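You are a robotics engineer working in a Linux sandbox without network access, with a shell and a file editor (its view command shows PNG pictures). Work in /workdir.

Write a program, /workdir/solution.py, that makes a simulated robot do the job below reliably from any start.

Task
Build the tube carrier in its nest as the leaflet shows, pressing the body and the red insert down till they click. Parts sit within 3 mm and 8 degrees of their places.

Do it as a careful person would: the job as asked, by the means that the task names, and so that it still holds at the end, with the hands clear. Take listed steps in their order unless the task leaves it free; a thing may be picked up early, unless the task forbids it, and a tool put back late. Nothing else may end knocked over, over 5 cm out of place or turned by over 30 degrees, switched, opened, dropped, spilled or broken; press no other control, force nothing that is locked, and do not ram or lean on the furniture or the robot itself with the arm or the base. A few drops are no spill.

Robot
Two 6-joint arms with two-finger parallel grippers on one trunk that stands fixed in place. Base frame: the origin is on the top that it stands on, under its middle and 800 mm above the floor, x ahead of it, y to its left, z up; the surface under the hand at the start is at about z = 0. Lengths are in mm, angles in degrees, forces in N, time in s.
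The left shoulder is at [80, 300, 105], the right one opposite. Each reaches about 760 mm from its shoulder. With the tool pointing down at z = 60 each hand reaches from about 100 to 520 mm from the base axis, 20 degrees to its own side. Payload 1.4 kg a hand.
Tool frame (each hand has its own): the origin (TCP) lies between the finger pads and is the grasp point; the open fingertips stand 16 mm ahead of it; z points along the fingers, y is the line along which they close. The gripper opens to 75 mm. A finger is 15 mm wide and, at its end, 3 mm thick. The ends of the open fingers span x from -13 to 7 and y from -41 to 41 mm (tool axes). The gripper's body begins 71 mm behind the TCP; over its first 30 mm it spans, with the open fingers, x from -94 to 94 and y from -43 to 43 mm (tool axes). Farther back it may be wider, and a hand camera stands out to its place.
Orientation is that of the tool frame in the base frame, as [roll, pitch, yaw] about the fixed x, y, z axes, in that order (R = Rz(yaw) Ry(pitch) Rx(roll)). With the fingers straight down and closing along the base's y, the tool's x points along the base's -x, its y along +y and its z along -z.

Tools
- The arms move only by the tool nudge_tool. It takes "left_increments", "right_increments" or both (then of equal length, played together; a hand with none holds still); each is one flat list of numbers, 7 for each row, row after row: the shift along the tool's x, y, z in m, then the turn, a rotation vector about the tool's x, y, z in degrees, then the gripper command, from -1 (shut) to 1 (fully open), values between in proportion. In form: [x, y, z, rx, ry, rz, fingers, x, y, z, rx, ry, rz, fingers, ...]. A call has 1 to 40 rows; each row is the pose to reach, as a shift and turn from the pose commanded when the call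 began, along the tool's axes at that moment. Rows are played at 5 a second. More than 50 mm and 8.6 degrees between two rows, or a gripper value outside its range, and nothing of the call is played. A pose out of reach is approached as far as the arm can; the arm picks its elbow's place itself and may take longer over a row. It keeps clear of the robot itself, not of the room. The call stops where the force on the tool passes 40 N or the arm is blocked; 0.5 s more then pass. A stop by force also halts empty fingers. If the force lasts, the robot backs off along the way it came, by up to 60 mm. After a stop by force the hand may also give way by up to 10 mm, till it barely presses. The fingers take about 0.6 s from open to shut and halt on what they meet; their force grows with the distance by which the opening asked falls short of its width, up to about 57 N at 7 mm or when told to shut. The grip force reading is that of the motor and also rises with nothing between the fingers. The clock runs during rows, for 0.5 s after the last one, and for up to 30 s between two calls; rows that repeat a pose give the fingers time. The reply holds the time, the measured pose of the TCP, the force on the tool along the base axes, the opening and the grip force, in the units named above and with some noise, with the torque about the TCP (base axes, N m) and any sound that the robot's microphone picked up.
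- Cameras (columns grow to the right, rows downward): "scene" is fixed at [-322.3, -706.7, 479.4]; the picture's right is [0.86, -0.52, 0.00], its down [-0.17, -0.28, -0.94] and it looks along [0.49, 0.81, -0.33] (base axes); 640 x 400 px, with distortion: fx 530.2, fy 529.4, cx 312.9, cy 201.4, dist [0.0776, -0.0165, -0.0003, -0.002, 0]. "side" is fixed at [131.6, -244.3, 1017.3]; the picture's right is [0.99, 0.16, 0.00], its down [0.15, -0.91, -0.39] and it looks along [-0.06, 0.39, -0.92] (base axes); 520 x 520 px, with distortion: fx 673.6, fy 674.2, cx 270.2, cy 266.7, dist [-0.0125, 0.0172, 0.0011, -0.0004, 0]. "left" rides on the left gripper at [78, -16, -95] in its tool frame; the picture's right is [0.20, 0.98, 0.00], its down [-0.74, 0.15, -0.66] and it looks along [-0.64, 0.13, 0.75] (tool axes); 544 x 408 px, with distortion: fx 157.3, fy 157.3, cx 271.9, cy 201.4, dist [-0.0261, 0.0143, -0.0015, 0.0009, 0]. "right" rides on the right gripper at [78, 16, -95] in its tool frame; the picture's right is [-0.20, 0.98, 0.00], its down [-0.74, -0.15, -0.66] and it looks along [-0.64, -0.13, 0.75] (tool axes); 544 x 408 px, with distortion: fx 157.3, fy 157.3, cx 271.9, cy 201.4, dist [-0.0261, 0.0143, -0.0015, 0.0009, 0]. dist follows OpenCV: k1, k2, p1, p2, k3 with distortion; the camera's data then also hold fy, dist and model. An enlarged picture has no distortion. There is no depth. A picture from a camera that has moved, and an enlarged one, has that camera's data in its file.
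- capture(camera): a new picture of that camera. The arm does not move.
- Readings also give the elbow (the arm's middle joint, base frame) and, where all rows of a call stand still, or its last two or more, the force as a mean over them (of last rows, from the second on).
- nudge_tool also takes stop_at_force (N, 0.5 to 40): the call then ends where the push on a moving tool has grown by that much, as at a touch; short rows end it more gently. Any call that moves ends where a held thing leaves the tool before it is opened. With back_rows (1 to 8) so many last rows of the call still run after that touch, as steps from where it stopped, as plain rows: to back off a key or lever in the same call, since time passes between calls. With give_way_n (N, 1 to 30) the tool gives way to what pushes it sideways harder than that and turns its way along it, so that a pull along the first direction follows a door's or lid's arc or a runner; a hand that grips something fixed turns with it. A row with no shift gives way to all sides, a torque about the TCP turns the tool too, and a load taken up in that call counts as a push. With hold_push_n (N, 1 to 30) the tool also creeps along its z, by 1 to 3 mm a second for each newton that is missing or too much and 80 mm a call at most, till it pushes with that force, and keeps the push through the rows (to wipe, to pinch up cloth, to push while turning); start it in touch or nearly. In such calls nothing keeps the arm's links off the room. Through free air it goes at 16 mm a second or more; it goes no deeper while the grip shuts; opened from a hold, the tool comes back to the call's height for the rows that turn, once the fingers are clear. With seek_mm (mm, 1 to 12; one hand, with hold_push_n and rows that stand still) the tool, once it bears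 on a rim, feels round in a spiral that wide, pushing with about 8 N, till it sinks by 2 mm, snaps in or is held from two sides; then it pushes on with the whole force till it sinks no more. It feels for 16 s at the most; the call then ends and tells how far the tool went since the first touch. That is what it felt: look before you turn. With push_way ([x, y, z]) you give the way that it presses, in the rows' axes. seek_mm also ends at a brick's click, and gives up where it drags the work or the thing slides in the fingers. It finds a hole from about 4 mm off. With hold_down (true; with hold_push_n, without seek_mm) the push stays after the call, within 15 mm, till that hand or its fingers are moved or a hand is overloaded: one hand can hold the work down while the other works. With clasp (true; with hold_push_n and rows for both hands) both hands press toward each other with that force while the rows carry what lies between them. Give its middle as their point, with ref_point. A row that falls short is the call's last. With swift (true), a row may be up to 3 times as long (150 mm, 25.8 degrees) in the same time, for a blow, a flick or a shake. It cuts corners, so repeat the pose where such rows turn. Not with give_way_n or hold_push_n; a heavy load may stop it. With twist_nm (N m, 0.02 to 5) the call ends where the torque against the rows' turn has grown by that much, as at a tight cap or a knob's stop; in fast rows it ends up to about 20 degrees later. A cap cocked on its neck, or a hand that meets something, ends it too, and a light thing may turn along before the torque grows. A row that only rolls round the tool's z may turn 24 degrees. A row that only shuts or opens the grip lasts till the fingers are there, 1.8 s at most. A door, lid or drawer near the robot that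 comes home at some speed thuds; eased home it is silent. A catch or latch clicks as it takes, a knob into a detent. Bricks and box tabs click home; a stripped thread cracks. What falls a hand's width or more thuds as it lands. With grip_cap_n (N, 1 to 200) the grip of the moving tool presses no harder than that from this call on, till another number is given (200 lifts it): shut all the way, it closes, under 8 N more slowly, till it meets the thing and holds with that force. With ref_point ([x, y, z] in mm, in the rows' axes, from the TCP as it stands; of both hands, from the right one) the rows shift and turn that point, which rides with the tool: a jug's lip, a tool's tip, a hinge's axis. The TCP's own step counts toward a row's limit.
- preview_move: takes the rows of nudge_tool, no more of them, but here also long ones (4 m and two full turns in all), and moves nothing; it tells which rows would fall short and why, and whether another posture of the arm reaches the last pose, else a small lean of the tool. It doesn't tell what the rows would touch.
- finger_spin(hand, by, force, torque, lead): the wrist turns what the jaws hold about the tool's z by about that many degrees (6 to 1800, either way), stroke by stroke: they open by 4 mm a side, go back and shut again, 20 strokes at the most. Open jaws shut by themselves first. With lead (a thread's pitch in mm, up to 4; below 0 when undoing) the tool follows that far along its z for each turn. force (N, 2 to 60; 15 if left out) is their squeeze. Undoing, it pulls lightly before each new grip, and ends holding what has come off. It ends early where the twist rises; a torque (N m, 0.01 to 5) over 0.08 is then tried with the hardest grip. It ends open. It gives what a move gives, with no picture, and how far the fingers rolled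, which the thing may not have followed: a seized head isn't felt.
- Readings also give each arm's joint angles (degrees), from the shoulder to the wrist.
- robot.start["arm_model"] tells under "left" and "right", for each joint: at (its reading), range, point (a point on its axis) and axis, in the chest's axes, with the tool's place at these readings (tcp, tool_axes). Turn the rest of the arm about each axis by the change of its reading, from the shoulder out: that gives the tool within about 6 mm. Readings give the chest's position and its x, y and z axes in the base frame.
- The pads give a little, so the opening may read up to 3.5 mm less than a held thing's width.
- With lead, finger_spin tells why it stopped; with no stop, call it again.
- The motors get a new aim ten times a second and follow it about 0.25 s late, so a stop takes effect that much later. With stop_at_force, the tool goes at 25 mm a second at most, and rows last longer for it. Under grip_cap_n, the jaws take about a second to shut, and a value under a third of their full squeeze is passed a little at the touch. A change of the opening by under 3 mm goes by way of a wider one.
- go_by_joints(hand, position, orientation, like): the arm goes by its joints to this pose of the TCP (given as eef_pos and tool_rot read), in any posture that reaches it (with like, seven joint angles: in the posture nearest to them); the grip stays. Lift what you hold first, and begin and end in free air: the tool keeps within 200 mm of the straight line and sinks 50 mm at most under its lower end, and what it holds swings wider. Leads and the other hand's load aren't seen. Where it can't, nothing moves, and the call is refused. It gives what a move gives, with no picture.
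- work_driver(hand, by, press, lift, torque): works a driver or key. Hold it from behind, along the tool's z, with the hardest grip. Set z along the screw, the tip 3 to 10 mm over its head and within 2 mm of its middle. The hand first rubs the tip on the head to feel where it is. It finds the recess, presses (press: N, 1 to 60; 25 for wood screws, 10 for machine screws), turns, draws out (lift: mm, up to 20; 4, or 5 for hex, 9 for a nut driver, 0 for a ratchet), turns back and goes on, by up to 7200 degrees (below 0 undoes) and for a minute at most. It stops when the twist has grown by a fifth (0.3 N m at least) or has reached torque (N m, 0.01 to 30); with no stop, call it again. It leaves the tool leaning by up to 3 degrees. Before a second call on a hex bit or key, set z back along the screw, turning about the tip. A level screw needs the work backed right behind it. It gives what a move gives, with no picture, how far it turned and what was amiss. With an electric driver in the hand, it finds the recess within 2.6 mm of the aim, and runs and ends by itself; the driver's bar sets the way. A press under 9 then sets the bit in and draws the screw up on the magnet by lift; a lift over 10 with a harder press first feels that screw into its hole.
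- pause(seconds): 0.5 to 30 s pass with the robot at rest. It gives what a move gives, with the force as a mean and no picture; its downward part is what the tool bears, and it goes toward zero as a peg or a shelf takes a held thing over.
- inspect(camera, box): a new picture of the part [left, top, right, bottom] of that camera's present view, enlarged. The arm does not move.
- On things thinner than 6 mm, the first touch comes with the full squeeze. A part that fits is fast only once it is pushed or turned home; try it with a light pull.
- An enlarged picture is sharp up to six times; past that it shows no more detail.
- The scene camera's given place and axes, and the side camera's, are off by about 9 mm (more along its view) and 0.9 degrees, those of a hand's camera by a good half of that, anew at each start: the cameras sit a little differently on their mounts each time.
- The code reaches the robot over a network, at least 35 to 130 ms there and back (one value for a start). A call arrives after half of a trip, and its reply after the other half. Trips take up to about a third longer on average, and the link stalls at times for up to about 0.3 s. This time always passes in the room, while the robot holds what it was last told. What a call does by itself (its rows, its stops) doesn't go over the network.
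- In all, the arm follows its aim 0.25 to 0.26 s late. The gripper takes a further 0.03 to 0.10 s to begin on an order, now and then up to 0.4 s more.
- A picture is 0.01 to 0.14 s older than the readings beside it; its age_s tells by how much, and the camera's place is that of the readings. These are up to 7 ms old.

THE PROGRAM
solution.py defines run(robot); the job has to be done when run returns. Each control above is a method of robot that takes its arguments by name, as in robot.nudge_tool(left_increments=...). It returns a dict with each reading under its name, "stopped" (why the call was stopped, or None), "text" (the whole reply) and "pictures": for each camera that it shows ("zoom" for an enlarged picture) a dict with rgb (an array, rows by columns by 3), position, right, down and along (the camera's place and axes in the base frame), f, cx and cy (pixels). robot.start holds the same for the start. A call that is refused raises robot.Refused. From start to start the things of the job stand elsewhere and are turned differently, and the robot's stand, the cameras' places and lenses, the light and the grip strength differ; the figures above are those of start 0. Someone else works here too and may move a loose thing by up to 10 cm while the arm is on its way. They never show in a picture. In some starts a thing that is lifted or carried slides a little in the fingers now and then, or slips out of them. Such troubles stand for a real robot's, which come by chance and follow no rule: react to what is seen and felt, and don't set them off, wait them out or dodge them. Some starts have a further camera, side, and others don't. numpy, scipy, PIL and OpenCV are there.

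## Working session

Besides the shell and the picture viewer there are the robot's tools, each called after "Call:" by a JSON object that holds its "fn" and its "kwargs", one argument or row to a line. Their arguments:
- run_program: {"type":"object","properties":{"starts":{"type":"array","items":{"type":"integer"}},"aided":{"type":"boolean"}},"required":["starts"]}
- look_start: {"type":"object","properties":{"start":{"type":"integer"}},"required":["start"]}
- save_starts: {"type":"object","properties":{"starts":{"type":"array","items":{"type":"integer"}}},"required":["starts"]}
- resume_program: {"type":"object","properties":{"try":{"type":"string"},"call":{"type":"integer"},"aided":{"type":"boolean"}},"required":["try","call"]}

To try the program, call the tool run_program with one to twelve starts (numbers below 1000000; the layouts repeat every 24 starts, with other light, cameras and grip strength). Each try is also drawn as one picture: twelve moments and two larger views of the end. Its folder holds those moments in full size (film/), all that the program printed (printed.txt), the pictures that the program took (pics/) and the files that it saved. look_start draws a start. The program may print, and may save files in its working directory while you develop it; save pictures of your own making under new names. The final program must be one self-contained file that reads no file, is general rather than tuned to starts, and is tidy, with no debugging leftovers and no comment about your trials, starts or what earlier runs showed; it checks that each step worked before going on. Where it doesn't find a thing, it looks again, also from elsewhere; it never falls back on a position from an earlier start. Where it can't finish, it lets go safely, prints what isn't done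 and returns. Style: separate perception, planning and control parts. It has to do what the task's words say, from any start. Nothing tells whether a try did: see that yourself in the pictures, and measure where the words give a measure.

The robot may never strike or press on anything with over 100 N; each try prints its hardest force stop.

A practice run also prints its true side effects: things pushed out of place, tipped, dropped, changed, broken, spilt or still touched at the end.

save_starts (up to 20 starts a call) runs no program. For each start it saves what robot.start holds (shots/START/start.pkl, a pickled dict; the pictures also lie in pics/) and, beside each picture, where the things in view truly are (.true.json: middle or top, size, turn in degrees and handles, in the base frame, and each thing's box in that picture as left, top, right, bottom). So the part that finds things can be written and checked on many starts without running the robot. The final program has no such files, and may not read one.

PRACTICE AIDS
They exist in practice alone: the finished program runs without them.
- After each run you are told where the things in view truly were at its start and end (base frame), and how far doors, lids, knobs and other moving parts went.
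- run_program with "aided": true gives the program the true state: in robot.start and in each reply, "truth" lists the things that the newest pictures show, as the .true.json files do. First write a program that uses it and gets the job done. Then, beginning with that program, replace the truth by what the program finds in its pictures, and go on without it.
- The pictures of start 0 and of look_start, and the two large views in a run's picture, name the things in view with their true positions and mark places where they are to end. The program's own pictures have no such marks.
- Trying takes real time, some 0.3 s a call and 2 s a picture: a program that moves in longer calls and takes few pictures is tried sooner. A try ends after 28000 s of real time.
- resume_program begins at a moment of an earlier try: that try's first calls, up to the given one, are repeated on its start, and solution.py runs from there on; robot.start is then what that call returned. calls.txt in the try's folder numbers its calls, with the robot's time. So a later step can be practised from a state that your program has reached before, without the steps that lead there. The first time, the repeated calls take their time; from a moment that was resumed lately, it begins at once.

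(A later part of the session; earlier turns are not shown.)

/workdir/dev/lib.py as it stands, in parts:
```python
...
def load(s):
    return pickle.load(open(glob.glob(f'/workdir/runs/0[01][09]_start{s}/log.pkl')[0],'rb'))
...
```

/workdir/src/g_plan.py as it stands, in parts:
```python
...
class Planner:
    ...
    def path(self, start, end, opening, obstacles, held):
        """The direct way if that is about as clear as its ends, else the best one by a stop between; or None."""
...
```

```bash
cd /workdir; ls runs/025_start13; grep -v truth runs/025_start13/trace.txt | sed -n '/== add capsule/,$p' | cut -c1-230 | head -90
```

```text
calls.txt
film
film.png
fits.pkl
log.pkl
pics
printed.txt
solution.py
trace.txt
== add capsule #104 t127
== find nest #104 t127
== survey  #104 t127
== fetch capsule #104 t127
== pick capsule #104 t127
== get_over capsule #104 t127
== find capsule #104 t127
== survey  #104 t127
  way [ 167.9 -108.   105.   -49.7   -2.1] clear 19 merit 14 open 28
   #105 t133 l n17 d[ 159.  -115.8   26.7] g28  -> p[  8.3 138.8 107.5] F[-0.5 -0.6  0.5] op28.0 
  #107 look capsule p[  8.9 134.9   4.9] lean[-2.6 -1.1] sup 0.75 in tool [ -4.2   4.3 102.5]
  refreshed trunk trunk p[10.7 -4.9  3.4] lean[-2.1 -0.5] sup 0.75 clutter [] leaflet [288.8 289.9   4.7]
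  way [ 173.6 -107.6  105.   -59.6   -2.8] clear 23 merit 15 open 28
   #108 t138 l n2 d[-2.6  3.7  2.4] g28  -> p[  7.2 135.2 105. ] F[-1.2 -1.3  1.4] op28.0 
== grip  #108 t138
  #109 look capsule p[  8.7 133.9   5.8] lean[-2.4  0.1] sup 0.74 in tool [-3.9  2.3 99.2]
   #110 t140 l n3 d[-3.6  1.3 51.2] g28  -> p[  5.5 134.9  54.7] F[0.  1.2 1.1] op28.0 
   #111 t140 l n1 d[0.1 1.  1. ] g28  -> p[  6.9 134.6  53.4] F[-0.2  1.1 -0.4] op28.0 
   #112 t141 l n1 d[-0.7  0.7 -0.3] g28  -> p[  6.8 134.6  53.1] F[-0.1 -0.1  0.3] op28.0 
  #113 look capsule p[ -4.2 136.2   4. ] lean[-2.4  0.1] sup 0.02 in tool [-13.   -3.3  48.6]
#113 !! grip: the capsule has moved
== recover  #113 t141
   #114 t143 l n2 d[0. 0. 0.] g40  -> p[  7.  134.5  52.9] F[-0.6 -0.3 -0.4] op40.2 
   #115 t144 l n3 d[  2.8  -0.7 -52. ] g40  -> p[  6.7 133.  102.6] F[0.8 1.4 0.4] op40.2 
== find nest #115 t144
== survey  #115 t144
== fetch capsule #115 t144
== pick capsule #115 t144
== get_over capsule #115 t144
== find capsule #115 t144
== survey  #115 t144
  mount [ 81.  -22.8 -87.5] trust 0.98
  #117 identify [('capsule', 0.86)] [54. 92.  0.] -> capsule p[54.3 91.8  8.5] lean[-1.6  0.4] sup 0.77
  way [208.2 -91.6 105.   60.1   1.6] clear 16 merit 13 open 28
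   #118 t151 l n23 d[37.2 50.7 -1.1] g28  -> p[ 16.9 128.9 104. ] F[-0.6  0.2  0.1] op28.2 {'left hand out of reach, approached as far as the arm can': "row 1 (row 1: the arm would meet the robot's body; short by 5.0 mm and 2.0 de
#118 !! get_over: the way is blocked
== recover  #118 t151
   #119 t152 l n2 d[0. 0. 0.] g40  -> p[ 16.8 128.9 104.2] F[-0.7  0.1  0.7] op39.8 
== find nest #119 t152
== survey  #119 t152
== fetch capsule #119 t152
== pick capsule #119 t152
== get_over capsule #119 t152
== find capsule #119 t152
== survey  #119 t152
  way [208.2 -91.6 105.   60.1   1.6] clear 16 merit 13 open 28
   #120 t156 l n23 d[25.4 46.2  0. ] g28  -> p[ 15.9 128.1 104.4] F[0. 0. 0.] op28.2 {'left hand out of reach, approached as far as the arm can': "row 1 (row 1: the arm would meet the robot's body; short by 14.0 mm and 4.0 degrees
#120 !! get_over: the way is blocked
== recover  #120 t156
   #121 t156 l n2 d[0. 0. 0.] g40  -> p[ 16.6 127.9 104.3] F[-1.  -1.4  0.9] op40.0 
== find nest #121 t156
== survey  #121 t156
== fetch capsule #121 t156
== pick capsule #121 t156
== get_over capsule #121 t156
== find capsule #121 t156
== survey  #121 t156
  way [208.2 -91.6 105.   60.1   1.6] clear 16 merit 13 open 28
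   #122 t160 l n23 d[26.  45.2  0.2] g28  -> p[ 16.6 127.8 104.6] F[-0.8  0.6 -0.2] op27.8 {'left hand out of reach, approached as far as the arm can': "row 1 (row 1: the arm would meet the robot's body; short by 13.0 mm and 4.0 d
#122 !! get_over: the way is blocked
== recover  #122 t160
   #123 t161 l n2 d[-0.  0.  0.] g40  -> p[ 16.5 127.8 104.6] F[ 0.1 -0.5  0.3] op39.8 
== find nest #123 t161
== survey  #123 t161
== fetch capsule #123 t161
== pick capsule #123 t161
== get_over capsule #123 t161
== find capsule #123 t161
== survey  #123 t161
  way [208.2 -91.6 105.   60.1   1.6] clear 16 merit 13 open 28
   #124 t165 l n23 d[26.  45.2  0.6] g28  -> p[ 16.4 128.1 104.6] F[-0.2  0.3  0.2] op28.0 {'left hand out of reach, approached as far as the arm can': "row 1 (row 1: the arm would meet the robot's body; short by 13.0 mm and 4.0 d
#124 !! get_over: the way is blocked
== recover  #124 t165
   #125 t166 l n2 d[ 0.  0. -0.] g40  -> p[ 16.4 128.  104.6] F[ 0.4 -0.5 -0.6] op39.8 
== find nest #125 t166
== survey  #125 t166
== fetch capsule #125 t166
== pick capsule #125 t166
== get_over capsule #125 t166
== find capsule #125 t166
== survey  #125 t166
  way [208.2 -91.6 105.   60.1   1.6] clear 16 merit 13 open 28
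   #126 t170 l n23 d[25.9 45.5  0.6] g28  -> p[ 16.4 128.  104.5] F[-0.4 -0.2 -0.6] op27.6 {'left hand out of reach, approached as far as the arm can': "row 1 (row 1: the arm would meet the robot's body; short by 13.0 mm and 4.0 d
#126 !! get_over: the way is blocked
== recover  #126 t170
   #127 t171 l n2 d[-0.  0.  0.] g40  -> p[ 16.4 128.  104.5] F[ 0.  -0.4  0.6] op39.7 
== find nest #127 t171
== survey  #127 t171
== fetch capsule #127 t171
== pick capsule #127 t171
```

```bash
cd /workdir; cat dev/e8.py; cat dev/an31.py; cat dev/lib.py; python - <<'E'
import pickle,sys
sys.path.insert(0,'dev')
f=open('runs/025_start13/log.pkl','rb'); L=[]
while True:
    try: L.append(pickle.load(f))
    except EOFError: break
for i in (118,120): print(L[i][2]['text'][:900]); print()
E
```

```text
def _exp(robot):
    arm = Arm(robot, 'left'); out = []
    def preview(poses):
        steps = [arm.pose.inverse() @ p for p in poses]
        rows = [(*s.p / 1000, *rotation_vector(s.R), 2 * arm.jaws / 75 - 1) for s in steps]
        try: return robot.robot.preview_move(left_increments=np.ravel(rows).tolist())
        except robot.Refused as e: return {'text': 'refused %s' % e}
    def test(d, az, roll, pitch):
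        P = arm.planner.pose
        r = preview([P((190, az / 2, 125, roll / 2, 0)), P((165, az, 110, 35, 0)), P((165, az, 20, 35, 0)), P((150, az, 20, roll, pitch)), P((60, az, 20, roll, pitch))])
        out.append((arm.jaws, az, roll, pitch, r['text']))
    for jaws in (0, 33, 40, 75):
      arm.set_jaws(jaws)
      for az in (-100, -92, -84, -76, -68, -60, -45, -30, 0):
        for roll, pitch in ((40, 0), (20, 0), (10, -10), (0, -20), (20, -20), (10, -28)): test(0, az, roll, pitch)
    pickle.dump(out, open('prev.pkl', 'wb'))
run = _exp
import pickle,re,sys
out=pickle.load(open('/workdir/runs/%s/prev.pkl'%sys.argv[1],'rb'))
def code(t):
    if 'every row' in t: return '.'
    m=re.findall(r'row (\d+): ([^;]*); short by ([\d.]+)',t)
    if not m: return '?'
    a,b,c=m[0]; return '%s%s%.0f'%({'1':'A','2':'B','3':'C','4':'D','5':''}[a], '' if 'body' in b else 'j', float(c)+60*(a=='5'))
G={o[:4]:code(o[4]) for o in out}
for j in (0,33,40,75):
    azs=sorted({o[1] for o in out})
    print('jaws %3d  '%j+''.join('%6d'%a for a in azs))
    for r,p in ((40, 0), (20, 0), (10, -10), (0, -20), (20, -20), (10, -28)): print('r%3d p%3d '%(r,p)+''.join('%6s'%G[j,a,r,p] for a in azs))
import glob, pickle, sys, time
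for _f in sorted(glob.glob('/workdir/src/*.py')):
    exec(compile(open(_f).read(), _f, 'exec'))
np.set_printoptions(precision=2, suppress=True, linewidth=200)
def load(s):
    return pickle.load(open(glob.glob(f'/workdir/runs/0[01][09]_start{s}/log.pkl')[0],'rb'))
def reading(r, side='left'):
    return Pose(r[side+'_eef_pos'], Rotation.from_euler('xyz', r[side+'_tool_rot'], degrees=True).as_matrix())
def given(pic):
    return Pose(pic['position'], np.array([pic['right'], pic['down'], pic['along']]).T)
def draw(view, solids, others=(), size=400, gamma=.8):
    pts=[]; 
    for s in solids:
        P,T=s.outline(view,[o for o in (*solids,*others) if o is not s])
        if len(P)==0: continue
        uv=view.project(P); off,cl=find_edges(view,uv,view.normals(P,T),2); pts.append((uv,off,cl))
    uv,off,cl=(np.concatenate(x) for x in zip(*pts))
    lo=uv.min(0); hi=uv.max(0); mid=(lo+hi)/2; half=(hi-lo).max()/2*1.15+4; k=size/2/half
    M=np.array([[k,0,size/2-k*mid[0]],[0,k,size/2-k*mid[1]]])
    im=cv2.warpAffine((255*(view.rgb[:,:,::-1]/255)**gamma).astype('uint8'),M,(size,size),flags=cv2.INTER_CUBIC)
    for p,o,w in zip(uv,off,cl):
        q=M@np.r_[p,1]
        cv2.circle(im,(int(q[0]*16),int(q[1]*16)),14,(0,255,0) if w>.3 and abs(o)<1 else (0,255,255),-1,cv2.LINE_AA,4)
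    return im
def label(im,t):
    cv2.putText(im,t,(3,14),0,.45,(0,0,0),3); cv2.putText(im,t,(3,14),0,.45,(255,255,255),1); return im
def sheet(ims,n,path='/workdir/dev/a.png'):
    ims=list(ims)+[np.zeros_like(ims[0])]*(-len(ims)%n)
    cv2.imwrite(path,np.vstack([np.hstack(ims[i:i+n]) for i in range(0,len(ims),n)]))
def wide_view(pic, hand, mount, opening=75):
    v=View(pic,hand@mount); f=Fingers(opening)
    for side in (-1,1): v.cover(hand.outer(f.surface(side)))
    v.cover(hand.outer([(x,y,z) for x in (-94,7) for y in (-45,45) for z in (-62,-101)]))
    return v
def survey_views(s):
    mounts={s:Pose(*m) for s,m in pickle.load(open('/workdir/dev/mounts.pkl','rb')).items()}
    L=load(s); st=L[0][2]
    views=[wide_view(st['pictures']['left'],reading(st),mounts[s])]
    for n,k,r in L:
        if n=='nudge_tool': hand=reading(r)
        if n=='capture': views.append(wide_view(r['pictures']['left'],hand,mounts[s]))
    return {t['name'].split()[-1]:t for t in st['truth']},views

def read_log(d):
    f = open(d + '/log.pkl', 'rb'); L = []
    try:
        while True: L.append(pickle.load(f))
    except EOFError: pass
    return L[0] if isinstance(L[0], list) else L
time: 151.0
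left_eef_pos: [16.9, 128.9, 104.0]
left_tool_rot: [-179.5, -2.7, 16.4]
left_wrist_force: [-0.6, 0.2, 0.1]
left_moment: [-0.01, -0.03, 0.01]
left_opening: 28.2
left_grip_force: 0.0
left_joint angles: [116.3, -13.2, 0.0, 121.5, 73.8, 91.7, -47.4]
left_elbow: [78.3, 336.2, 362.1]
left hand out of reach, approached as far as the arm can: row 1 (row 1: the arm would meet the robot's body; short by 5.0 mm and 2.0 degrees)
right_eef_pos: [396.8, -296.7, 118.5]
right_tool_rot: [179.6, -2.2, 180.0]
right_wrist_force: [0.2, 0.6, -0.1]
right_moment: [-0.03, -0.03, -0.01]
right_opening: 75.2
right_grip_force: 0.1
right_joint angles: [0.3, 26.6, 0.0, 73.6, 82.0, 89.6, 0.4]
right_elbow: [195.6, -296.6, 342.1]
left joints allow a turn about the tool's z of: [70.0, 0.0]
chest position: [-0.1, -0.1, 105.0]
chest axes: [[1.0, 0.0, 0.0], [0.0, 1.0, 0.0], [0.0, 0.0, 1.0]]

time: 155.5
left_eef_pos: [15.9, 128.1, 104.4]
left_tool_rot: [-179.7, -2.5, 16.2]
left_wrist_force: [0.0, 0.0, 0.0]
left_moment: [-0.01, -0.05, 0.02]
left_opening: 28.2
left_grip_force: 0.1
left_joint angles: [116.5, -13.1, 0.0, 121.3, 73.8, 91.6, -47.3]
left_elbow: [78.3, 336.2, 362.1]
left hand out of reach, approached as far as the arm can: row 1 (row 1: the arm would meet the robot's body; short by 14.0 mm and 4.0 degrees)
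right_eef_pos: [396.8, -296.7, 118.5]
right_tool_rot: [179.6, -2.2, 180.0]
right_wrist_force: [-0.2, 0.2, -0.3]
right_moment: [-0.01, 0.01, 0.0]
right_opening: 75.2
right_grip_force: 0.0
right_joint angles: [0.3, 26.6, 0.0, 73.6, 82.0, 89.6, 0.4]
right_elbow: [195.6, -296.6, 342.1]
left joints allow a turn about the tool's z of: [70.0, 0.0]
chest position: [-0.1, -0.1, 105.0]
chest axes: [[1.0, 0.0, 0.0], [0.0, 1.0, 0.0], [0.0, 0.0, 1.0]]
```

```bash
cd /workdir; grep -v '      truth' runs/025_start37/trace.txt | awk '/#15[0-9] /,0' | grep -v '^== \(find\|survey\|fetch\)' | cut -c1-200 | head -150
```

```text
  #150 look nest p[184.6  52.4  10.6] lean[-1.5 -0.7] sup 0.88 | foot [ 0.3  0.7 -0. ] 0.90 | ring [0.5 0.4 9. ] 0.81 || held capsule p[-0.6  0.2 22.5] lean[ 0.9 -1.5] sup 0.78 at [ 1.5  0.3 23.7] lea
   #151 t170 l n1 d[ 0.3 -0.6  0.3] g0  -> p[184.7  51.7  57. ] F[-0.2  1.2 -1.1] op10.8 
  #152 look nest p[185.   53.4  10.6] lean[-1.5 -0.7] sup 0.89 | foot [ 0.3  0.7 -0. ] 0.91 | ring [0.5 0.4 9. ] 0.84 || held capsule p[-0.6  0.3 22.5] lean[ 0.9 -1.5] sup 0.77 at [ 0.7 -0.8 24. ] lea
   #153 t171 l n1 d[0.7 0.2 0.5] g0  -> p[184.8  51.   57.1] F[ 0.4 -0.4  0.4] op10.8 
   #154 t171 l n1 d[1.2 0.4 0.6] g0  -> p[184.1  52.6  55.9] F[ 0.1 -0.8  0.6] op10.8 
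  #155 look nest p[185.3  52.5  10.9] lean[-1.5 -0.7] sup 0.90 | foot [ 0.3  0.7 -0. ] 0.90 | ring [0.5 0.4 9. ] 0.87 || held capsule p[-0.6  0.2 22.4] lean[ 0.9 -1.6] sup 0.79 at [-0.2  1.  22.5] lea
   #156 t173 l n1 d[-0.5  0.2 -1. ] g0  -> p[184.2  52.8  55.9] F[ 0.5  0.6 -0.4] op10.8 
   #157 t173 l n1 d[-0.6  0.1 -1. ] g0  -> p[184.   52.   56.8] F[-0.5  1.   0. ] op10.8 
  #158 look nest p[184.8  52.7  10.9] lean[-1.5 -0.8] sup 0.92 | foot [ 0.3  0.7 -0. ] 0.88 | ring [0.5 0.4 9. ] 0.83 || held capsule p[-0.6  0.2 22.4] lean[ 1.  -1.6] sup 0.81 at [ 0.2  0.3 23.5] lea
   #159 t175 l n5 d[-0.5  0.5  8.8] g0 feel -> p[185.1  51.   50.6] F[-0.3 -0.3 -0.7] op10.8 
  #160 look nest p[185.5  52.2  10.6] lean[-1.5 -0.7] sup 0.91 | foot [ 0.3  0.7 -0. ] 0.91 | ring [0.5 0.4 9. ] 0.87 || held capsule p[-0.6  0.2 22.5] lean[ 0.9 -1.6] sup 0.69 at [ 0.5 -0.5 17.5] lea
   #161 t177 l n2 d[0.6 0.4 3. ] g0 feel -> p[185.3  52.2  48.8] F[ 1.1 -0.8  0.3] op10.8 
  #162 look nest p[186.2  52.2  11.3] lean[-1.5 -0.6] sup 0.93 | foot [ 0.3  0.7 -0. ] 0.89 | ring [0.3 0.5 9. ] 0.82 || held capsule p[-0.6  0.2 22.6] lean[ 0.8 -1.6] sup 0.63 at [-0.1  0.7 14.9] lea
   #163 t179 l n2 d[ 0. -0.  0.] g23  -> p[185.   52.7  47.1] F[-0.4 -0.2  0.4] op22.5 
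   #164 t180 l n2 d[  1.3  -0.3 -30. ] g23  -> p[185.   52.9  73.2] F[-0.4 -0.8  0.1] op22.5 
  #165 look nest p[185.7  53.8  11.3] lean[-1.5 -0.9] sup 0.89 | foot [0.3 0.7 0. ] 0.91 | ring [0.2 0.6 9. ] 0.79 | capsule [0.2 0.7 9. ] 0.34
#165 check_seat capsule False
   #166 t181 l n2 d[  1.5   0.6 -31.8] g23  -> p[185.1  53.1 105.9] F[-0.2  0.1 -1. ] op22.5 
  #167 look nest p[186.4  54.9  11.7] lean[-1.5 -0.9] sup 0.89 | foot [0.3 0.7 0. ] 0.92 | ring [0.2 0.6 9. ] 0.83 | capsule [0.4 1.  9. ] 0.36
#167 check_seat capsule False
== recover  #167 t181
   #168 t183 l n2 d[ 0. -0.  0.] g34  -> p[185.4  52.9 106.3] F[-0.3  0.6  0. ] op34.7 
  #169 look nest p[186.8  54.5  11.4] lean[-1.5 -0.9] sup 0.87 | foot [0.3 0.7 0. ] 0.92 | ring [0.2 0.6 9. ] 0.84 | capsule [-0.1  0.6  9. ] 0.32
#169 check_seat capsule False
  #170 look nest p[186.8  54.5  11.3] lean[-1.6 -0.9] sup 0.87 | foot [0.3 0.7 0. ] 0.92 | ring [0.2 0.6 9. ] 0.83 | capsule [0.3 0.6 9. ] 0.33
#170 check_seat capsule False
== pick capsule #170 t183
== get_over capsule #170 t183
  mount [ 73.7 -17.8 -88.8] trust 0.99
  #172 recognise near [186.4  54.7  35.3] -> capsule p[186.   55.3  20.5] lean[-1.7 -1.2] sup 0.55 axis [-0.3 -0.2 10. ] mid [185.9  55.2  26.5] ev 1
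  #173 recognise near [193.   47.    4.7] -> capsule p[193.   47.   -1.3] lean[0. 0.] sup 0.00 axis [ 0.  0. 10.] mid [193.   47.    4.7] ev -0
   #174 t195 l n10 d[166.8 147.9  -8.3] g75  -> p[240.9 266.8 127.1] F[ 0.4  0.2 -0.6] op74.8 
  mount [ 73.7 -17.8 -88.8] trust 0.99
  #176 recognise near [188.   41.    4.7] -> capsule p[188.   41.   -1.3] lean[0. 0.] sup 0.00 axis [ 0.  0. 10.] mid [188.   41.    4.7] ev -0
   #177 t201 l n6 d[  33.  -104.8    1.7] g75  -> p[190.7 169.8 124.8] F[0.2 0.4 0.2] op74.8 
  mount [ 73.7 -17.8 -88.8] trust 0.99
   #179 t208 l n7 d[  43.1 -119.3    0.8] g75  -> p[ 76.6 116.6 124.1] F[-0.1 -0.2 -0.1] op74.8 
  mount [ 73.7 -17.8 -88.8] trust 0.99
   #181 t213 l n6 d[-112.6   89.5   11.1] g75  -> p[171.8  11.9 114. ] F[-1.1  1.2 -0.8] op74.8 
  mount [ 73.7 -17.8 -88.8] trust 0.99
  #183 recognise near [186.4  54.7  35.3] -> capsule p[185.4  51.5  10.2] lean[55.3 14.8] sup 0.00 axis [9.7 2.6 0. ] mid [191.2  53.   10.2] ev -0
  #184 recognise near [194.   52.    4.7] -> capsule p[194.   52.   -1.3] lean[0. 0.] sup 0.00 axis [ 0.  0. 10.] mid [194.   52.    4.7] ev -0
  #185 recognise near [105.   79.    4.7] -> capsule p[110.8  73.5  21.5] lean[-30.5  48.5] sup 0.35 axis [-5.3  8.5  0.4] mid [107.6  78.5  21.8] ev -2
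   #186 t229 l n22 d[368.1 176.2 -10.4] g75  -> p[203.1 418.4 124. ] F[1.1 0.4 0.2] op74.8 
  mount [ 73.7 -17.8 -88.8] trust 0.99
   #188 t240 l n25 d[ 252.5 -311.6   10.1] g75  -> p[211.   18.6 115. ] F[-0.5  1.  -0.5] op74.8 
  mount [ 73.7 -17.8 -88.8] trust 0.99
  #190 recognise near [186.4  54.7  35.3] -> capsule p[189.7  55.8  27.2] lean[-13.4   0.8] sup 0.59 axis [-2.3  0.1  9.7] mid [188.3  55.9  33. ] ev 2
  #191 recognise near [182.   49.    4.7] -> capsule p[182.   49.   -1.3] lean[0. 0.] sup 0.00 axis [ 0.  0. 10.] mid [182.   49.    4.7] ev -0
   #192 t251 l n18 d[190.  -42.9 -11.7] g75  -> p[225.3 210.7 125.1] F[0.5 0.4 0.4] op74.8 
  mount [ 73.7 -17.8 -88.8] trust 0.99
  #194 recognise near [190.   44.    4.7] -> capsule p[190.   44.   -1.3] lean[0. 0.] sup 0.00 axis [ 0.  0. 10.] mid [190.   44.    4.7] ev -0
   #195 t257 l n7 d[ 81.8 -84.1  -0.5] g75  -> p[138.4 132.9 125.5] F[ 1.2 -0.2  0.7] op74.8 
  mount [ 73.7 -17.8 -88.8] trust 0.99
  #197 recognise near [203.   42.    4.7] -> capsule p[203.   42.   -1.3] lean[0. 0.] sup 0.00 axis [ 0.  0. 10.] mid [203.   42.    4.7] ev -0
   #198 t263 l n6 d[ -91.1 -126.6   15.4] g75  -> p[126.3 -21.5 111.2] F[ 0.   1.9 -0.7] op74.8 
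  mount [ 73.7 -17.8 -88.8] trust 0.99
  #200 recognise near [186.4  54.7  35.3] -> capsule p[188.   55.3  19. ] lean[-10.1  -2.5] sup 0.60 axis [-1.8 -0.4  9.8] mid [186.9  55.1  24.9] ev 2
  #201 recognise near [202.   58.    4.7] -> capsule p[202.   58.   -1.3] lean[0. 0.] sup 0.00 axis [ 0.  0. 10.] mid [202.   58.    4.7] ev -0
  #202 recognise near [108.   82.    4.7] -> capsule p[113.4  91.9 -15.7] lean[21.  53.3] sup 0.00 axis [ 3.7  9.3 -0.3] mid [115.6  97.5 -15.9] ev -0
   #203 t275 l n16 d[251.7 292.6 -15.7] g75  -> p[242.6 345.6 124. ] F[ 0.4 -0.7  0.2] op74.8 
  mount [ 73.7 -17.8 -88.8] trust 0.99
   #205 t281 l n11 d[ 42.6 148.3   8.2] g75  -> p[226.5 497.8 118.4] F[0.4 1.  0.1] op74.8 
  mount [ 73.7 -17.8 -88.8] trust 0.99
   #207 t285 l n5 d[92.  77.6 -6.5] g75  -> p[110.7 480.3 124.4] F[1.2 0.9 1.6] op74.8 
  mount [ 73.7 -17.8 -88.8] trust 0.99
#208 !! find: cannot find the capsule
== recover  #208 t285
   #209 t288 l n1 d[-1.2 -0.9 -1.6] g75  -> p[110.8 479.5 125.5] F[-0.5 -0.4 -1.1] op74.8 
   #210 t289 l n2 d[-0.  0. -0.] g75  -> p[110.8 479.5 125.5] F[-0.1 -0.1  0.1] op74.8 
== pick capsule #210 t289
== get_over capsule #210 t289
  mount [ 73.7 -17.8 -88.8] trust 0.99
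   #212 t295 l n15 d[ 170.8 -181.2    0.2] g75  -> p[241.6 268.7 125. ] F[ 1.3  0.  -0.9] op74.8 
  mount [ 73.7 -17.8 -88.8] trust 0.99
  #214 recognise near [187.   41.    4.7] -> capsule p[187.   41.   -1.3] lean[0. 0.] sup 0.00 axis [ 0.  0. 10.] mid [187.   41.    4.7] ev -0
   #215 t301 l n6 d[  33.7 -106.6    0.5] g75  -> p[191.4 169.7 125.9] F[-0.7  1.  -0.4] op74.8 
  mount [ 73.7 -17.8 -88.8] trust 0.99
  #217 recognise near [191.   40.    4.7] -> capsule p[191.   40.   -1.3] lean[0. 0.] sup 0.00 axis [ 0.  0. 10.] mid [191.   40.    4.7] ev -0
   #218 t308 l n7 d[  43.3 -119.9    0.4] g75  -> p[ 76.3 116.7 125. ] F[ 0.1  1.  -0.1] op74.8 
  mount [ 73.7 -17.8 -88.8] trust 0.99
   #220 t313 l n6 d[-112.5   90.2   11.7] g75  -> p[175.3  12.3 111.6] F[-0.3  1.1 -1.2] op74.8 
  mount [ 73.7 -17.8 -88.8] trust 0.99
  #222 recognise near [186.4  54.7  35.3] -> capsule p[187.1  48.6  14.5] lean[40.5 40.5] sup 0.00 axis [7.1 7.1 0. ] mid [191.3  52.8  14.5] ev -0
  #223 recognise near [194.   52.    4.7] -> capsule p[194.   52.   -1.3] lean[0. 0.] sup 0.00 axis [ 0.  0. 10.] mid [194.   52.    4.7] ev -0
  #224 recognise near [105.   78.    4.7] -> capsule p[100.8  74.    0.8] lean[50.3 27.5] sup 0.04 axis [ 8.8  4.8 -0. ] mid [106.1  76.9   0.8] ev -4
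   #225 t328 l n21 d[366.8 177.2 -15.3] g75  -> p[204.5 418.8 127.1] F[ 1.1 -0.1  0.9] op74.8 
  mount [ 73.7 -17.8 -88.8] trust 0.99
   #227 t340 l n25 d[ 251.6 -312.8   13.6] g75  -> p[211.2  17.7 112.1] F[-1.5  1.2 -0.3] op74.8 
  mount [ 73.7 -17.8 -88.8] trust 0.99
  #229 recognise near [186.4  54.7  35.3] -> capsule p[188.6  57.1  23.8] lean[-4.8 -7.8] sup 0.63 axis [-0.8 -1.4  9.9] mid [188.1  56.3  29.8] ev 2
  way [276.9 -62.8 105.  -69.1  -9. ] clear 6 merit 5 open 49
   #230 t354 l n5 d[ 27.7 -33.9   6.8] g49  -> p[185.   52.7 105.3] F[-0.1 -0.6  0.3] op48.6 
  #232 look nest p[190.3  54.   13.9] lean[-2.3 -0.4] sup 0.87 | foot [0.3 0.7 0. ] 0.92 | ring [0.3 0.7 9. ] 0.80
  #233 recognise near [188.1  56.3  29.8] -> capsule p[181.4  49.1  16.9] lean[55.2 15.2] sup 0.88 axis [9.6 2.7 0.1] mid [187.2  50.7  17. ] ev 1
  refreshed trunk trunk p[11.7 -2.8  7.4] lean[-1.8  0.5] sup 0.69 clutter [] leaflet [287.9 292.5   4.5]
  mount [ 73.7 -17.8 -88.8] trust 0.99
  #235 recognise near [189.6  54.5  37.9] -> capsule p[189.6  54.6  21.9] lean[-3.6 -1.5] sup 0.56 axis [-0.6 -0.3 10. ] mid [189.2  54.5  27.9] ev 1
  #236 recognise near [185.   46.    4.7] -> capsule p[185.   46.   -1.3] lean[0. 0.] sup 0.00 axis [ 0.  0. 10.] mid [185.   46.    4.7] ev -0
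   #237 t370 l n21 d[ 198.5 -101.5   15.2] g75  -> p[244.2 267.6 124.6] F[-0.4 -0.5 -0.3] op74.8 
  mount [ 73.7 -17.8 -88.8] trust 0.99
  #239 recognise near [188.   41.    4.7] -> capsule p[188.   41.   -1.3] lean[0. 0.] sup 0.00 axis [ 0.  0. 10.] mid [188.   41.    4.7] ev -0
   #240 t376 l n6 d[  34.2 -106.7   -0.8] g75  -> p[191.6 169.9 125.7] F[-0.2  0.2 -0.3] op74.8 
  mount [ 73.7 -17.8 -88.8] trust 0.99
  #242 recognise near [191.   41.    4.7] -> capsule p[191.   41.   -1.3] lean[0. 0.] sup 0.00 axis [ 0.  0. 10.] mid [191.   41.    4.7] ev -0
   #243 t384 l n7 d[  43.9 -120.     1.3] g75  -> p[ 76.2 115.1 125.4] F[ 0.  -0.6  0.1] op74.8 
  mount [ 73.7 -17.8 -88.8] trust 0.99
   #245 t388 l n6 d[-110.9   90.2   13.4] g75  -> p[175.   12.4 110.7] F[-0.1  1.   0.4] op74.8 
  mount [ 73.7 -17.8 -88.8] trust 0.99
  #247 recognise near [189.6  54.5  37.9] -> capsule p[181.9  50.3  25.7] lean[49.9 28.1] sup 0.21 axis [8.7 4.9 0.1] mid [187.1  53.2  25.8] ev -4
  #248 recognise near [194.   52.    4.7] -> capsule p[194.   52.   -1.3] lean[0. 0.] sup 0.00 axis [ 0.  0. 10.] mid [194.   52.    4.7] ev -0
  #249 recognise near [106.   78.    4.7] -> capsule p[108.9  72.6  19.3] lean[-4.7 57.1] sup 0.24 axis [-0.8 10.  -0.1] mid [108.4  78.6  19.3] ev -4
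   #250 t404 l n22 d[367.3 176.3 -13.4] g75  -> p[202.6 418.7 128.1] F[ 0.3  0.9 -0.3] op74.8 
  mount [ 73.7 -17.8 -88.8] trust 0.99
   #252 t414 l n25 d[ 251.2 -313.1   14.2] g75  -> p[211.2  17.9 110.9] F[-0.3  1.1 -0.3] op74.8 
  mount [ 73.7 -17.8 -88.8] trust 0.99
  #254 recognise near [189.6  54.5  37.9] -> capsule p[187.7  55.9  23. ] lean[-5.1 -8.2] sup 0.62 axis [-0.9 -1.4  9.9] mid [187.2  55.   28.9] ev 2
  way [277.9 -62.9 105.   30.6  -0.1] clear 5 merit 4 open 49
   #255 t429 l n13 d[ 26.3 -33.6   5.8] g49  -> p[184.8  50.5 106. ] F[-0.2 -0.3  0.4] op48.5 
  #257 look nest p[187.1  53.9  11.3] lean[-1.5 -1. ] sup 0.95 | foot [ 0.3  0.8 -0. ] 0.89 | ring [0.2 0.7 9. ] 0.74
  #258 recognise near [187.2  55.   28.9] -> capsule p[192.4  50.6   2.8] lean[55.3 14.8] sup 0.00 axis [9.7 2.6 0. ] mid [198.2  52.1   2.8] ev -0
  refreshed trunk trunk p[11.7 -2.8  7.4] lean[-1.8  0.5] sup 0.69 clutter [] leaflet [287.9 292.5   4.5]
  mount [ 73.7 -17.8 -88.8] trust 0.99
  #260 recognise near [186.6  54.2  35.4] -> capsule p[192.8  53.9  15.8] lean[-18.9  -0.4] sup 0.59 axis [-3.3 -0.1  9.4] mid [190.8  53.8  21.4] ev 2
  #261 recognise near [199.   53.    4.7] -> capsule p[199.   53.   -1.3] lean[0. 0.] sup 0.00 axis [ 0.  0. 10.] mid [199.   53.    4.7] ev -0
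  #262 recognise near [108.   78.    4.7] -> capsule p[108.1  72.9  21.3] lean[ 0.4 21.5] sup 0.17 axis [0.1 3.8 9.3] mid [108.1  75.1  26.8] ev -5
   #263 t442 l n10 d[ 71.6 213.2  16.9] g75  -> p[241.9 270.9 124.5] F[ 0.7 -0.7  0.5] op74.6 
  mount [ 73.7 -17.8 -88.8] trust 0.99
  #265 recognise near [188.   40.    4.7] -> capsule p[188.   40.   -1.3] lean[0. 0.] sup 0.00 axis [ 0.  0. 10.] mid [188.   40.    4.7] ev -0
   #266 t449 l n6 d[  33.6 -108.8   -1.4] g75  -> p[190.6 168.5 126.3] F[ 0.2  0.4 -0.4] op74.6 
  mount [ 73.7 -17.8 -88.8] trust 0.99
  #268 recognise near [191.   41.    4.7] -> capsule p[191.   41.   -1.3] lean[0. 0.] sup 0.00 axis [ 0.  0. 10.] mid [191.   41.    4.7] ev -0
   #269 t456 l n7 d[  44.  -118.3    1.6] g75  -> p[ 75.8 115.8 124.6] F[-0.5 -1.6  1. ] op74.6 
  mount [ 73.7 -17.8 -88.8] trust 0.99
   #271 t461 l n6 d[-111.9   90.4   11.2] g75  -> p[174.1  12.5 114.6] F[-0.7  1.1 -1.3] op74.6 
  mount [ 73.7 -17.8 -88.8] trust 0.99
  #273 recognise near [186.6  54.2  35.4] -> capsule p[185.7  50.2   7.8] lean[57.3  0. ] sup 0.00 axis [10.  0.  0.] mid [191.7  50.2   7.8] ev -0
  #274 recognise near [194.   52.    4.7] -> capsule p[194.   52.   -1.3] lean[0. 0.] sup 0.00 axis [ 0.  0. 10.] mid [194.   52.    4.7] ev -0
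  #275 recognise near [105.   78.    4.7] -> capsule p[99.6 74.  -4.9] lean[51.7 24.2] sup 0.04 axis [9.  4.2 0.9] mid [105.1  76.5  -4.3] ev -5
   #276 t476 l n22 d[367.7 175.1 -12. ] g75  -> p[203.8 417.7 124.4] F[ 0.9 -0.2  0.2] op74.6 
  mount [ 73.7 -17.8 -88.8] trust 0.99
   #278 t487 l n25 d[ 251.5 -311.5   10.9] g75  -> p[210.2  19.6 113. ] F[-0.8  1.7 -1. ] op74.6 
  mount [ 73.7 -17.8 -88.8] trust 0.99
  #280 recognise near [186.6  54.2  35.4] -> capsule p[190.6  55.8  28. ] lean[-14.9   1.5] sup 0.57 axis [-2.6  0.3  9.7] mid [189.   56.   33.7] ev 1
  #281 recognise near [182.   48.    4.7] -> capsule p[182.   48.   -1.3] lean[0. 0.] sup 0.00 axis [ 0.  0. 10.] mid [182.   48.    4.7] ev -0
   #282 t498 l n18 d[189.2 -42.2 -13.5] g75  -> p[224.8 209.6 126. ] F[0.5 0.2 1.1] op74.6 
  mount [ 73.7 -17.8 -88.8] trust 0.99
  #284 recognise near [191.   44.    4.7] -> capsule p[191.   44.   -1.3] lean[0. 0.] sup 0.00 axis [ 0.  0. 10.] mid [191.   44.    4.7] ev -0
   #285 t506 l n7 d[ 81.9 -82.4   0.3] g75  -> p[138.8 134.4 125.5] F[0.6 0.  0. ] op74.6 
  mount [ 73.7 -17.8 -88.8] trust 0.99
```

```bash
cd /workdir; cat dev/show.py; python dev/show.py 025_start37 162 -162 165 -165 167 -167 169 -169; grep -A1 '#16[2-7] ' runs/025_start37/trace.txt | grep truth; grep -v '      truth' runs/025_start37/trace.txt | awk '/#28[5-9] /,0' | grep -v '^== \(find\|survey\|fetch\)\|mount\|sup 0.00' | cut -c1-200 | sed -n '60,150p'
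```

```text
# usage: show.py RUN n n n ...   -> dev/a.png with the fits drawn
exec(open('/workdir/dev/lib.py').read())
def run_dir(tag): return sorted(glob.glob('/workdir/runs/*%s' % tag))[-1]
def shots(tag):
    d = run_dir(tag); return read_log(d), pickle.load(open(d + '/fits.pkl', 'rb'))
def shot(L, F, n):
    p, R, ss, os = F[n]; pics = L[n][2]['pictures']
    v = View(pics.get('zoom') or next(iter(pics.values())), Pose(p, R))
    return v, [Solid(SHAPES[a], Pose(b, c), support=d) for a, b, c, d in ss], [Solid(Fingers(o), Pose(b, c)) for o, b, c in os]
def picture(v, solids, others, dots=True):
    im = (255 * (np.clip(v.rgb[:, :, ::-1], 0, 255) / 255) ** .8).astype('uint8').copy()
    for s in solids if dots else ():
        P, T = s.outline(v, [o for o in (*solids, *others) if o is not s])
        if len(P) == 0: continue
        uv = v.project(P); off, cl = find_edges(v, uv, v.normals(P, T), 2)
        for p, o, w in zip(uv, off, cl):
            cv2.circle(im, (int(p[0] * 16), int(p[1] * 16)), 14, (0, 255, 0) if w > .3 and abs(o) < 1 else (0, 255, 255), -1, cv2.LINE_AA, 4)
    return cv2.resize(im, (544, 408))
if __name__ == '__main__' and 'show.py' in sys.argv[0]:
    ims = []
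    for a in sys.argv[1:]:
        if 'start' in a: L, F = shots(a); tag = a; continue
        n = int(a); v, ss, os = shot(L, F, abs(n))
        ims.append(label(picture(v, ss, os, n > 0), '%s #%d ' % (tag, abs(n)) + ' '.join('%s %.2f' % (s.shape.name[:4], s.support) for s in ss)))
    sheet(ims, min(3, len(ims)) if len(ims) != 4 else 2)
      truth foot[183.0, 51.0, 15.0] ring[183.0, 51.0, 21.0] capsule[183.0, 51.0, 21.0] body[290.0, 19.0, 15.0] insert[104.0, 75.0, 14.0]
      truth foot[183.0, 51.0, 15.0] ring[183.0, 51.0, 21.0] capsule[183.0, 51.0, 21.0] body[290.0, 19.0, 15.0] insert[104.0, 75.0, 14.0]
      truth foot[183.0, 51.0, 15.0] ring[183.0, 51.0, 21.0] capsule[183.0, 51.0, 21.0] body[290.0, 19.0, 15.0] insert[104.0, 75.0, 14.0]
  #386 look nest p[186.6  53.9  12.6] lean[-1.1 -0.4] sup 0.86 | foot [0.3 0.7 0. ] 0.90 | ring [0.1 0.6 9. ] 0.81 | capsule [0.2 0.7 9. ] 0.40
#386 check_seat capsule False
  #387 look nest p[186.5  54.   12.7] lean[-1.1 -0.4] sup 0.85 | foot [0.3 0.7 0. ] 0.90 | ring [0.1 0.6 9. ] 0.80 | capsule [-0.4  0.7  9. ] 0.64
== add body #387 t788
== pick body #387 t788
== get_over body #387 t788
  way [358.4 -49.4 105.    0.1  -1.7] clear 62 merit 18 open 48
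   #388 t795 l n5 d[-26.8 114.8   9.4] g48  -> p[293.3  28.1 105. ] F[-1.3  1.6 -0.4] op48.5 
  #390 look nest p[186.2  53.2   9.5] lean[-2.  -1.6] sup 0.61 | foot [0.5 0.8 0. ] 0.61 | ring [0.5 0.7 9. ] 0.76 | capsule [-0.2  0.9  9. ] 0.59
  #391 recognise near [292.7  28.9   6.5] -> body p[304.2  10.6 -34.3] lean[-24.7 -51.6] sup 0.08 axis [-4.3 -9.   0.5] mid [297.9  -2.5 -33.7] ev -19
  refreshed trunk trunk p[11.7 -2.8  7.4] lean[-1.8  0.5] sup 0.69 clutter [] leaflet [287.9 292.5   4.5]
  #393 identify [('body', 0.98), ('foot', 0.96), ('nest', 0.6), ('insert', 0.53)] [321.  89.   0.] -> body p[318.7  89.4   6.6] lean[-1.2 -1.6] sup 0.91
  way [334.2 -39.4 105.  -39.8  -1.4] clear 35 merit 17 open 48
   #394 t809 l n5 d[29.4 57.8  1.9] g48  -> p[317.3  88.1 103.7] F[ 0.2 -1.   0.6] op48.5 
  #396 recognise near [318.4  89.   21.1] -> body p[321.8  89.4   5.1] lean[-1.2 -1.1] sup 0.86 axis [-0.2 -0.2 10. ] mid [321.5  89.1  19.5] ev 76
  refreshed trunk trunk p[11.7 -2.8  7.4] lean[-1.8  0.5] sup 0.69 clutter [] leaflet [299.4 281.7   5.1]
  way [336.3 -39.  105.  -49.8  -1.1] clear 28 merit 17 open 48
   #397 t820 l n2 d[-0.5  3.8 -1.2] g48  -> p[322.7  89.8 104.5] F[-0.6 -0.5  0.1] op48.5 
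== grip  #397 t820
  #398 look body p[321.5  89.2   5. ] lean[-1.1 -1.1] sup 0.88 in tool [-3.4 -3.3 99.4]
   #399 t822 l n2 d[-3.6 -3.2 34.4] g48  -> p[320.4  87.3  75.2] F[-0.4 -0.1  0.3] op48.5 
   #400 t822 l n1 d[-0.  -0.5  5.2] g48  -> p[320.7  87.5  68.7] F[ 0.8 -0.7  0.6] op48.5 
   #401 t823 l n1 d[-0.  -0.5 -1.3] g48  -> p[319.6  86.8  68.6] F[-0.8  1.2 -0.2] op48.5 
  #402 look body p[320.1  87.3   4.1] lean[-1.1 -1.2] sup 0.84 in tool [-0.7 -1.4 64.5]
   #403 t825 l n1 d[-0.9 -0.9 12.5] g48  -> p[319.   85.5  58. ] F[-0.6 -0.1  0. ] op48.5 
   #404 t825 l n1 d[ 0.1 -0.2  1.9] g48  -> p[318.5  85.8  56.2] F[ 0.2 -1.8  0.2] op48.5 
  #405 look body p[320.1  86.4   4. ] lean[-1.2 -1.1] sup 0.82 in tool [-0.4 -0.  52.3]
   #406 t827 l n1 d[-0.6  0.1  2.8] g48  -> p[319.   85.4  53.1] F[0.2 1.1 0.3] op48.5 
  #407 look body p[320.   86.4   4. ] lean[-1.1 -1.1] sup 0.82 in tool [ 0.  -0.4 49.1]
   #408 t830 l n10 d[-0.5 -0.4 18.1] g48 feel -> p[318.9  84.5  35. ] F[0.8 0.3 0.4] op48.5 
   #409 t831 l n1 d[0.5 0.1 0. ] g48  -> p[318.8  85.3  34.3] F[ 0.4  0.7 -0.2] op48.5 
  #410 look body p[319.8  85.9   3.8] lean[-1.3 -1.1] sup 0.83 in tool [ 0.   0.  30.5]
   #411 t833 l n2 d[-0. -0.  0.] g0  -> p[318.7  85.1  32.9] F[ 0.4 -0.4  1.2] op31.7 
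  shut True op 31.7 want 32.4 upright pitch -0
   #412 t834 l n2 d[  0.    0.1 -20. ] g0  -> p[317.6  86.5  48.9] F[ 0.3  0.3 -1.1] op31.6 
  #413 look  || held body p[ 0.2 -0.3 29.3] lean[-0.   0.3] sup 0.81
   #414 t836 l n3 d[  1.5   1.4 -56.1] g0  -> p[318.7  85.6 103.8] F[-0.3  0.4 -0.4] op31.6 
== place body #414 t836
   #415 t838 l n5 d[ -30.4 -134.    -5.1] g0  -> p[185.5  48.8 107.6] F[ 0.2 -1.5 -0.1] op31.6 
== put_in body #415 t838
  #416 look nest p[187.1  53.6  11.3] lean[-1.3 -0.7] sup 0.92 | foot [0.2 0.7 0. ] 0.89 | ring [0.  0.6 9. ] 0.83 | capsule [-0.5  0.7  9. ] 0.60 || held body p[ 0.2 -0.3 29.3] lean[-0.1  0.4] sup 0.
   #417 t839 l n2 d[ 3.6  0.5 26.2] g0  -> p[183.8  54.6  82.4] F[ 0.4 -1.1  0.6] op31.6 
   #418 t840 l n1 d[-1.5  0.4  0.9] g0  -> p[184.2  54.1  82.2] F[ 0.2 -0.7 -0.8] op31.6 
   #419 t841 l n1 d[-1.1  0.4  0.7] g0  -> p[184.7  53.3  81.9] F[-0.9  0.9 -1. ] op31.6 
  #420 look nest p[187.3  53.3  10.8] lean[-1.6 -0.6] sup 0.88 | foot [0.3 0.7 0. ] 0.88 | ring [0.2 0.6 9. ] 0.77 | capsule [-0.8  1.   9. ] 0.74 || held body p[ 0.3 -0.4 29.1] lean[-0.1  0.5] sup 0.
   #421 t842 l n1 d[-0.7 -0.  14. ] g0  -> p[185.8  52.4  69.7] F[ 0.5 -0.4  0.5] op31.6 
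   #422 t843 l n1 d[0.3 0.2 1.8] g0  -> p[186.7  52.9  67.4] F[-0.6 -1.2  0.8] op31.6 
   #423 t844 l n1 d[ 0.3 -0.3 -0.5] g0  -> p[186.5  53.   67.5] F[0.5 0.2 0.1] op31.6 
  #424 look nest p[186.6  52.7  10.6] lean[-1.7 -0.4] sup 0.89 | foot [ 0.4  0.7 -0. ] 0.87 | ring [0.3 0.6 9. ] 0.72 | capsule [-0.5  0.9  9. ] 0.00 || held body p[ 0.3 -0.4 29.1] lean[-0.1  0.5] sup
   #425 t845 l n1 d[ 0.1 -0.9  2.3] g0  -> p[185.3  54.9  64.1] F[-0.3 -1.1  0.1] op31.6 
   #426 t846 l n1 d[-1.5 -0.6 -1.1] g0  -> p[185.9  53.5  65. ] F[ 0.1  0.6 -0.4] op31.6 
   #427 t846 l n1 d[-0.5 -0.6 -0.2] g0  -> p[185.9  53.2  65. ] F[-0.8  0.6  0.8] op31.6 
  #428 look nest p[186.   52.8  10.7] lean[-1.7 -0.4] sup 0.88 | foot [ 0.4  0.7 -0. ] 0.87 | ring [0.2 0.6 9. ] 0.83 | capsule [-0.5  0.9  9. ] 0.00 || held body p[ 0.3 -0.4 29.1] lean[-0.1  0.5] sup
   #429 t848 l n1 d[-0.1 -0.9  0.7] g0  -> p[185.2  52.1  64.9] F[ 0.6 -1.9  0.3] op31.6 
   #430 t848 l n1 d[ 0.3 -0.1  0.6] g0  -> p[186.2  52.3  64.6] F[0.2 0.3 0.3] op31.6 
   #431 t849 l n1 d[ 0.5 -0.7  0.3] g0  -> p[185.4  52.1  64.6] F[ 0.3 -0.3 -0.3] op31.6 
  #432 look nest p[185.4  52.1  10.6] lean[-1.6 -0.2] sup 0.86 | foot [ 0.3  0.7 -0. ] 0.86 | ring [0.3 0.3 9. ] 0.63 | capsule [-0.4  0.6  9. ] 0.00 || held body p[ 0.3 -0.4 29.1] lean[-0.1  0.5] sup
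   #433 t850 l n1 d[ 0.2 -0.8  1.4] g0  -> p[184.2  52.2  63.2] F[-0.5  0.2 -1.5] op31.6 
  #434 look nest p[185.1  52.1  10.8] lean[-1.6 -0.3] sup 0.88 | foot [ 0.3  0.7 -0. ] 0.79 | ring [0.3 0.3 9. ] 0.00 | capsule [-0.5  0.7  9. ] 0.00 || held body p[ 0.3 -0.4 29.1] lean[-0.   0.5] sup
   #435 t853 l n2 d[-0.3 -0.4  3.3] g0 feel -> p[184.3  51.8  60.1] F[ 0.8  0.6 -0.1] op31.6 
  #436 look nest p[185.4  51.9  10.5] lean[-1.6 -0.3] sup 0.87 | foot [ 0.3  0.7 -0. ] 0.82 | ring [0.3 0.3 9. ] 0.00 | capsule [-0.5  0.7  9. ] 0.00 || held body p[ 0.3 -0.4 29.1] lean[-0.   0.5] sup
   #437 t854 l n1 d[-0.  -0.1  4. ] g0  -> p[184.3  51.   57. ] F[ 1.1 -0.2  2.9] op31.6 
   #438 t855 l n1 d[-0.  -0.1  4. ] g0  -> p[185.   51.5  56.2] F[ 0.2 -0.2  4.2] op31.6 {'heard': 'snap'}
   #439 t856 l n1 d[-0.3  0.3 -4.2] g0  -> p[184.2  51.5  56.7] F[0.  0.8 0.7] op31.6 
   #440 t857 l n2 d[ 0. -0.  0.] g44  -> p[184.7  51.6  56.6] F[0.2 0.7 0.2] op43.9 
   #441 t858 l n2 d[  0.2   0.7 -30. ] g44  -> p[184.8  51.5  83.1] F[-0.3  1.  -0.4] op43.9 
  #442 look nest p[186.1  53.4  10.9] lean[-1.5 -0.7] sup 0.90 | foot [ 0.1  0.6 -0. ] 0.78 | body [ 0.1  0.5 17. ] 0.86
   #443 t859 l n2 d[  0.2   1.1 -21.9] g44  -> p[183.8  52.5 104.8] F[ 0.2 -0.1 -0.2] op43.9 
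== add insert #443 t859
== pick insert #443 t859
== get_over insert #443 t859
  way [225.4 -76.9 105.   50.2   1.9] clear 28 merit 16 open 42
   #444 t861 l n7 d[ 58.2 -52.   -2.3] g42  -> p[110.7  79.4 106.7] F[ 0.2 -0.3 -0.2] op42.6 
  #446 look nest p[186.7  52.9  11.2] lean[-1.5 -0.3] sup 0.85 | foot [ 0.1  0.7 -0. ] 0.75 | body [ 0.2  0.6 17. ] 0.89
  #447 recognise near [111.3  80.5  21. ] -> insert p[107.7  76.7   5.2] lean[-1.6 -0.4] sup 0.85 axis [-0.3 -0.1 10. ] mid [107.3  76.6  19.2] ev 49
  refreshed trunk trunk p[11.7 -2.8  7.4] lean[-1.8  0.5] sup 0.69 clutter [] leaflet [299.4 281.7   5.1]
  way [228.6 -78.1 105.   60.2   1.4] clear 30 merit 16 open 42
   #448 t874 l n2 d[ 1.9 -4.4  1.6] g42  -> p[107.4  74.7 106.1] F[0.6 0.9 0. ] op42.6 
== grip  #448 t874
  #449 look insert p[107.8  76.9   5.1] lean[-1.5 -0.5] sup 0.84 in tool [  3.4   1.3 101. ]
   #450 t876 l n2 d[ 2.2  0.6 37. ] g42  -> p[106.6  77.1  68.9] F[ 0.7 -1.1  0.6] op42.6 
  #451 look insert p[107.8  75.8   4.2] lean[-1.7 -0.5] sup 0.78 in tool [ 0.5 -1.7 64.7]
   #452 t877 l n1 d[ 0.1 -1.2 13.7] g42  -> p[106.4  76.4  55.5] F[0.2 0.  0.2] op42.6 
   #453 t878 l n1 d[-0.3 -0.6  0.3] g42  -> p[106.5  75.9  55.1] F[ 0.1  1.3 -0.3] op42.6 
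  #454 look insert p[106.9  75.9   4. ] lean[-1.7 -0.6] sup 0.77 in tool [ 1.1 -0.6 51.1]
   #455 t880 l n1 d[ 0.4 -0.4  2.6] g42  -> p[106.   75.4  52.5] F[-0.3  0.4  0.5] op42.6 
  #456 look insert p[106.4  75.5   4. ] lean[-1.8 -0.5] sup 0.76 in tool [ 1.  -0.5 48.5]
   #457 t882 l n6 d[ 0.5 -0.5 10. ] g42 feel -> p[105.9  75.3  43.1] F[ 0.   0.7 -0.1] op42.6 
  #458 look insert p[106.3  75.3   3.7] lean[-1.8 -0.5] sup 0.75 in tool [ 0.7 -0.5 39.4]
   #459 t884 l n2 d[ 0. -0.  0.] g0  -> p[105.1  75.1  41.9] F[0.4 0.4 1.8] op25.7 
  shut True op 25.7 want 26.4 upright pitch 0
```

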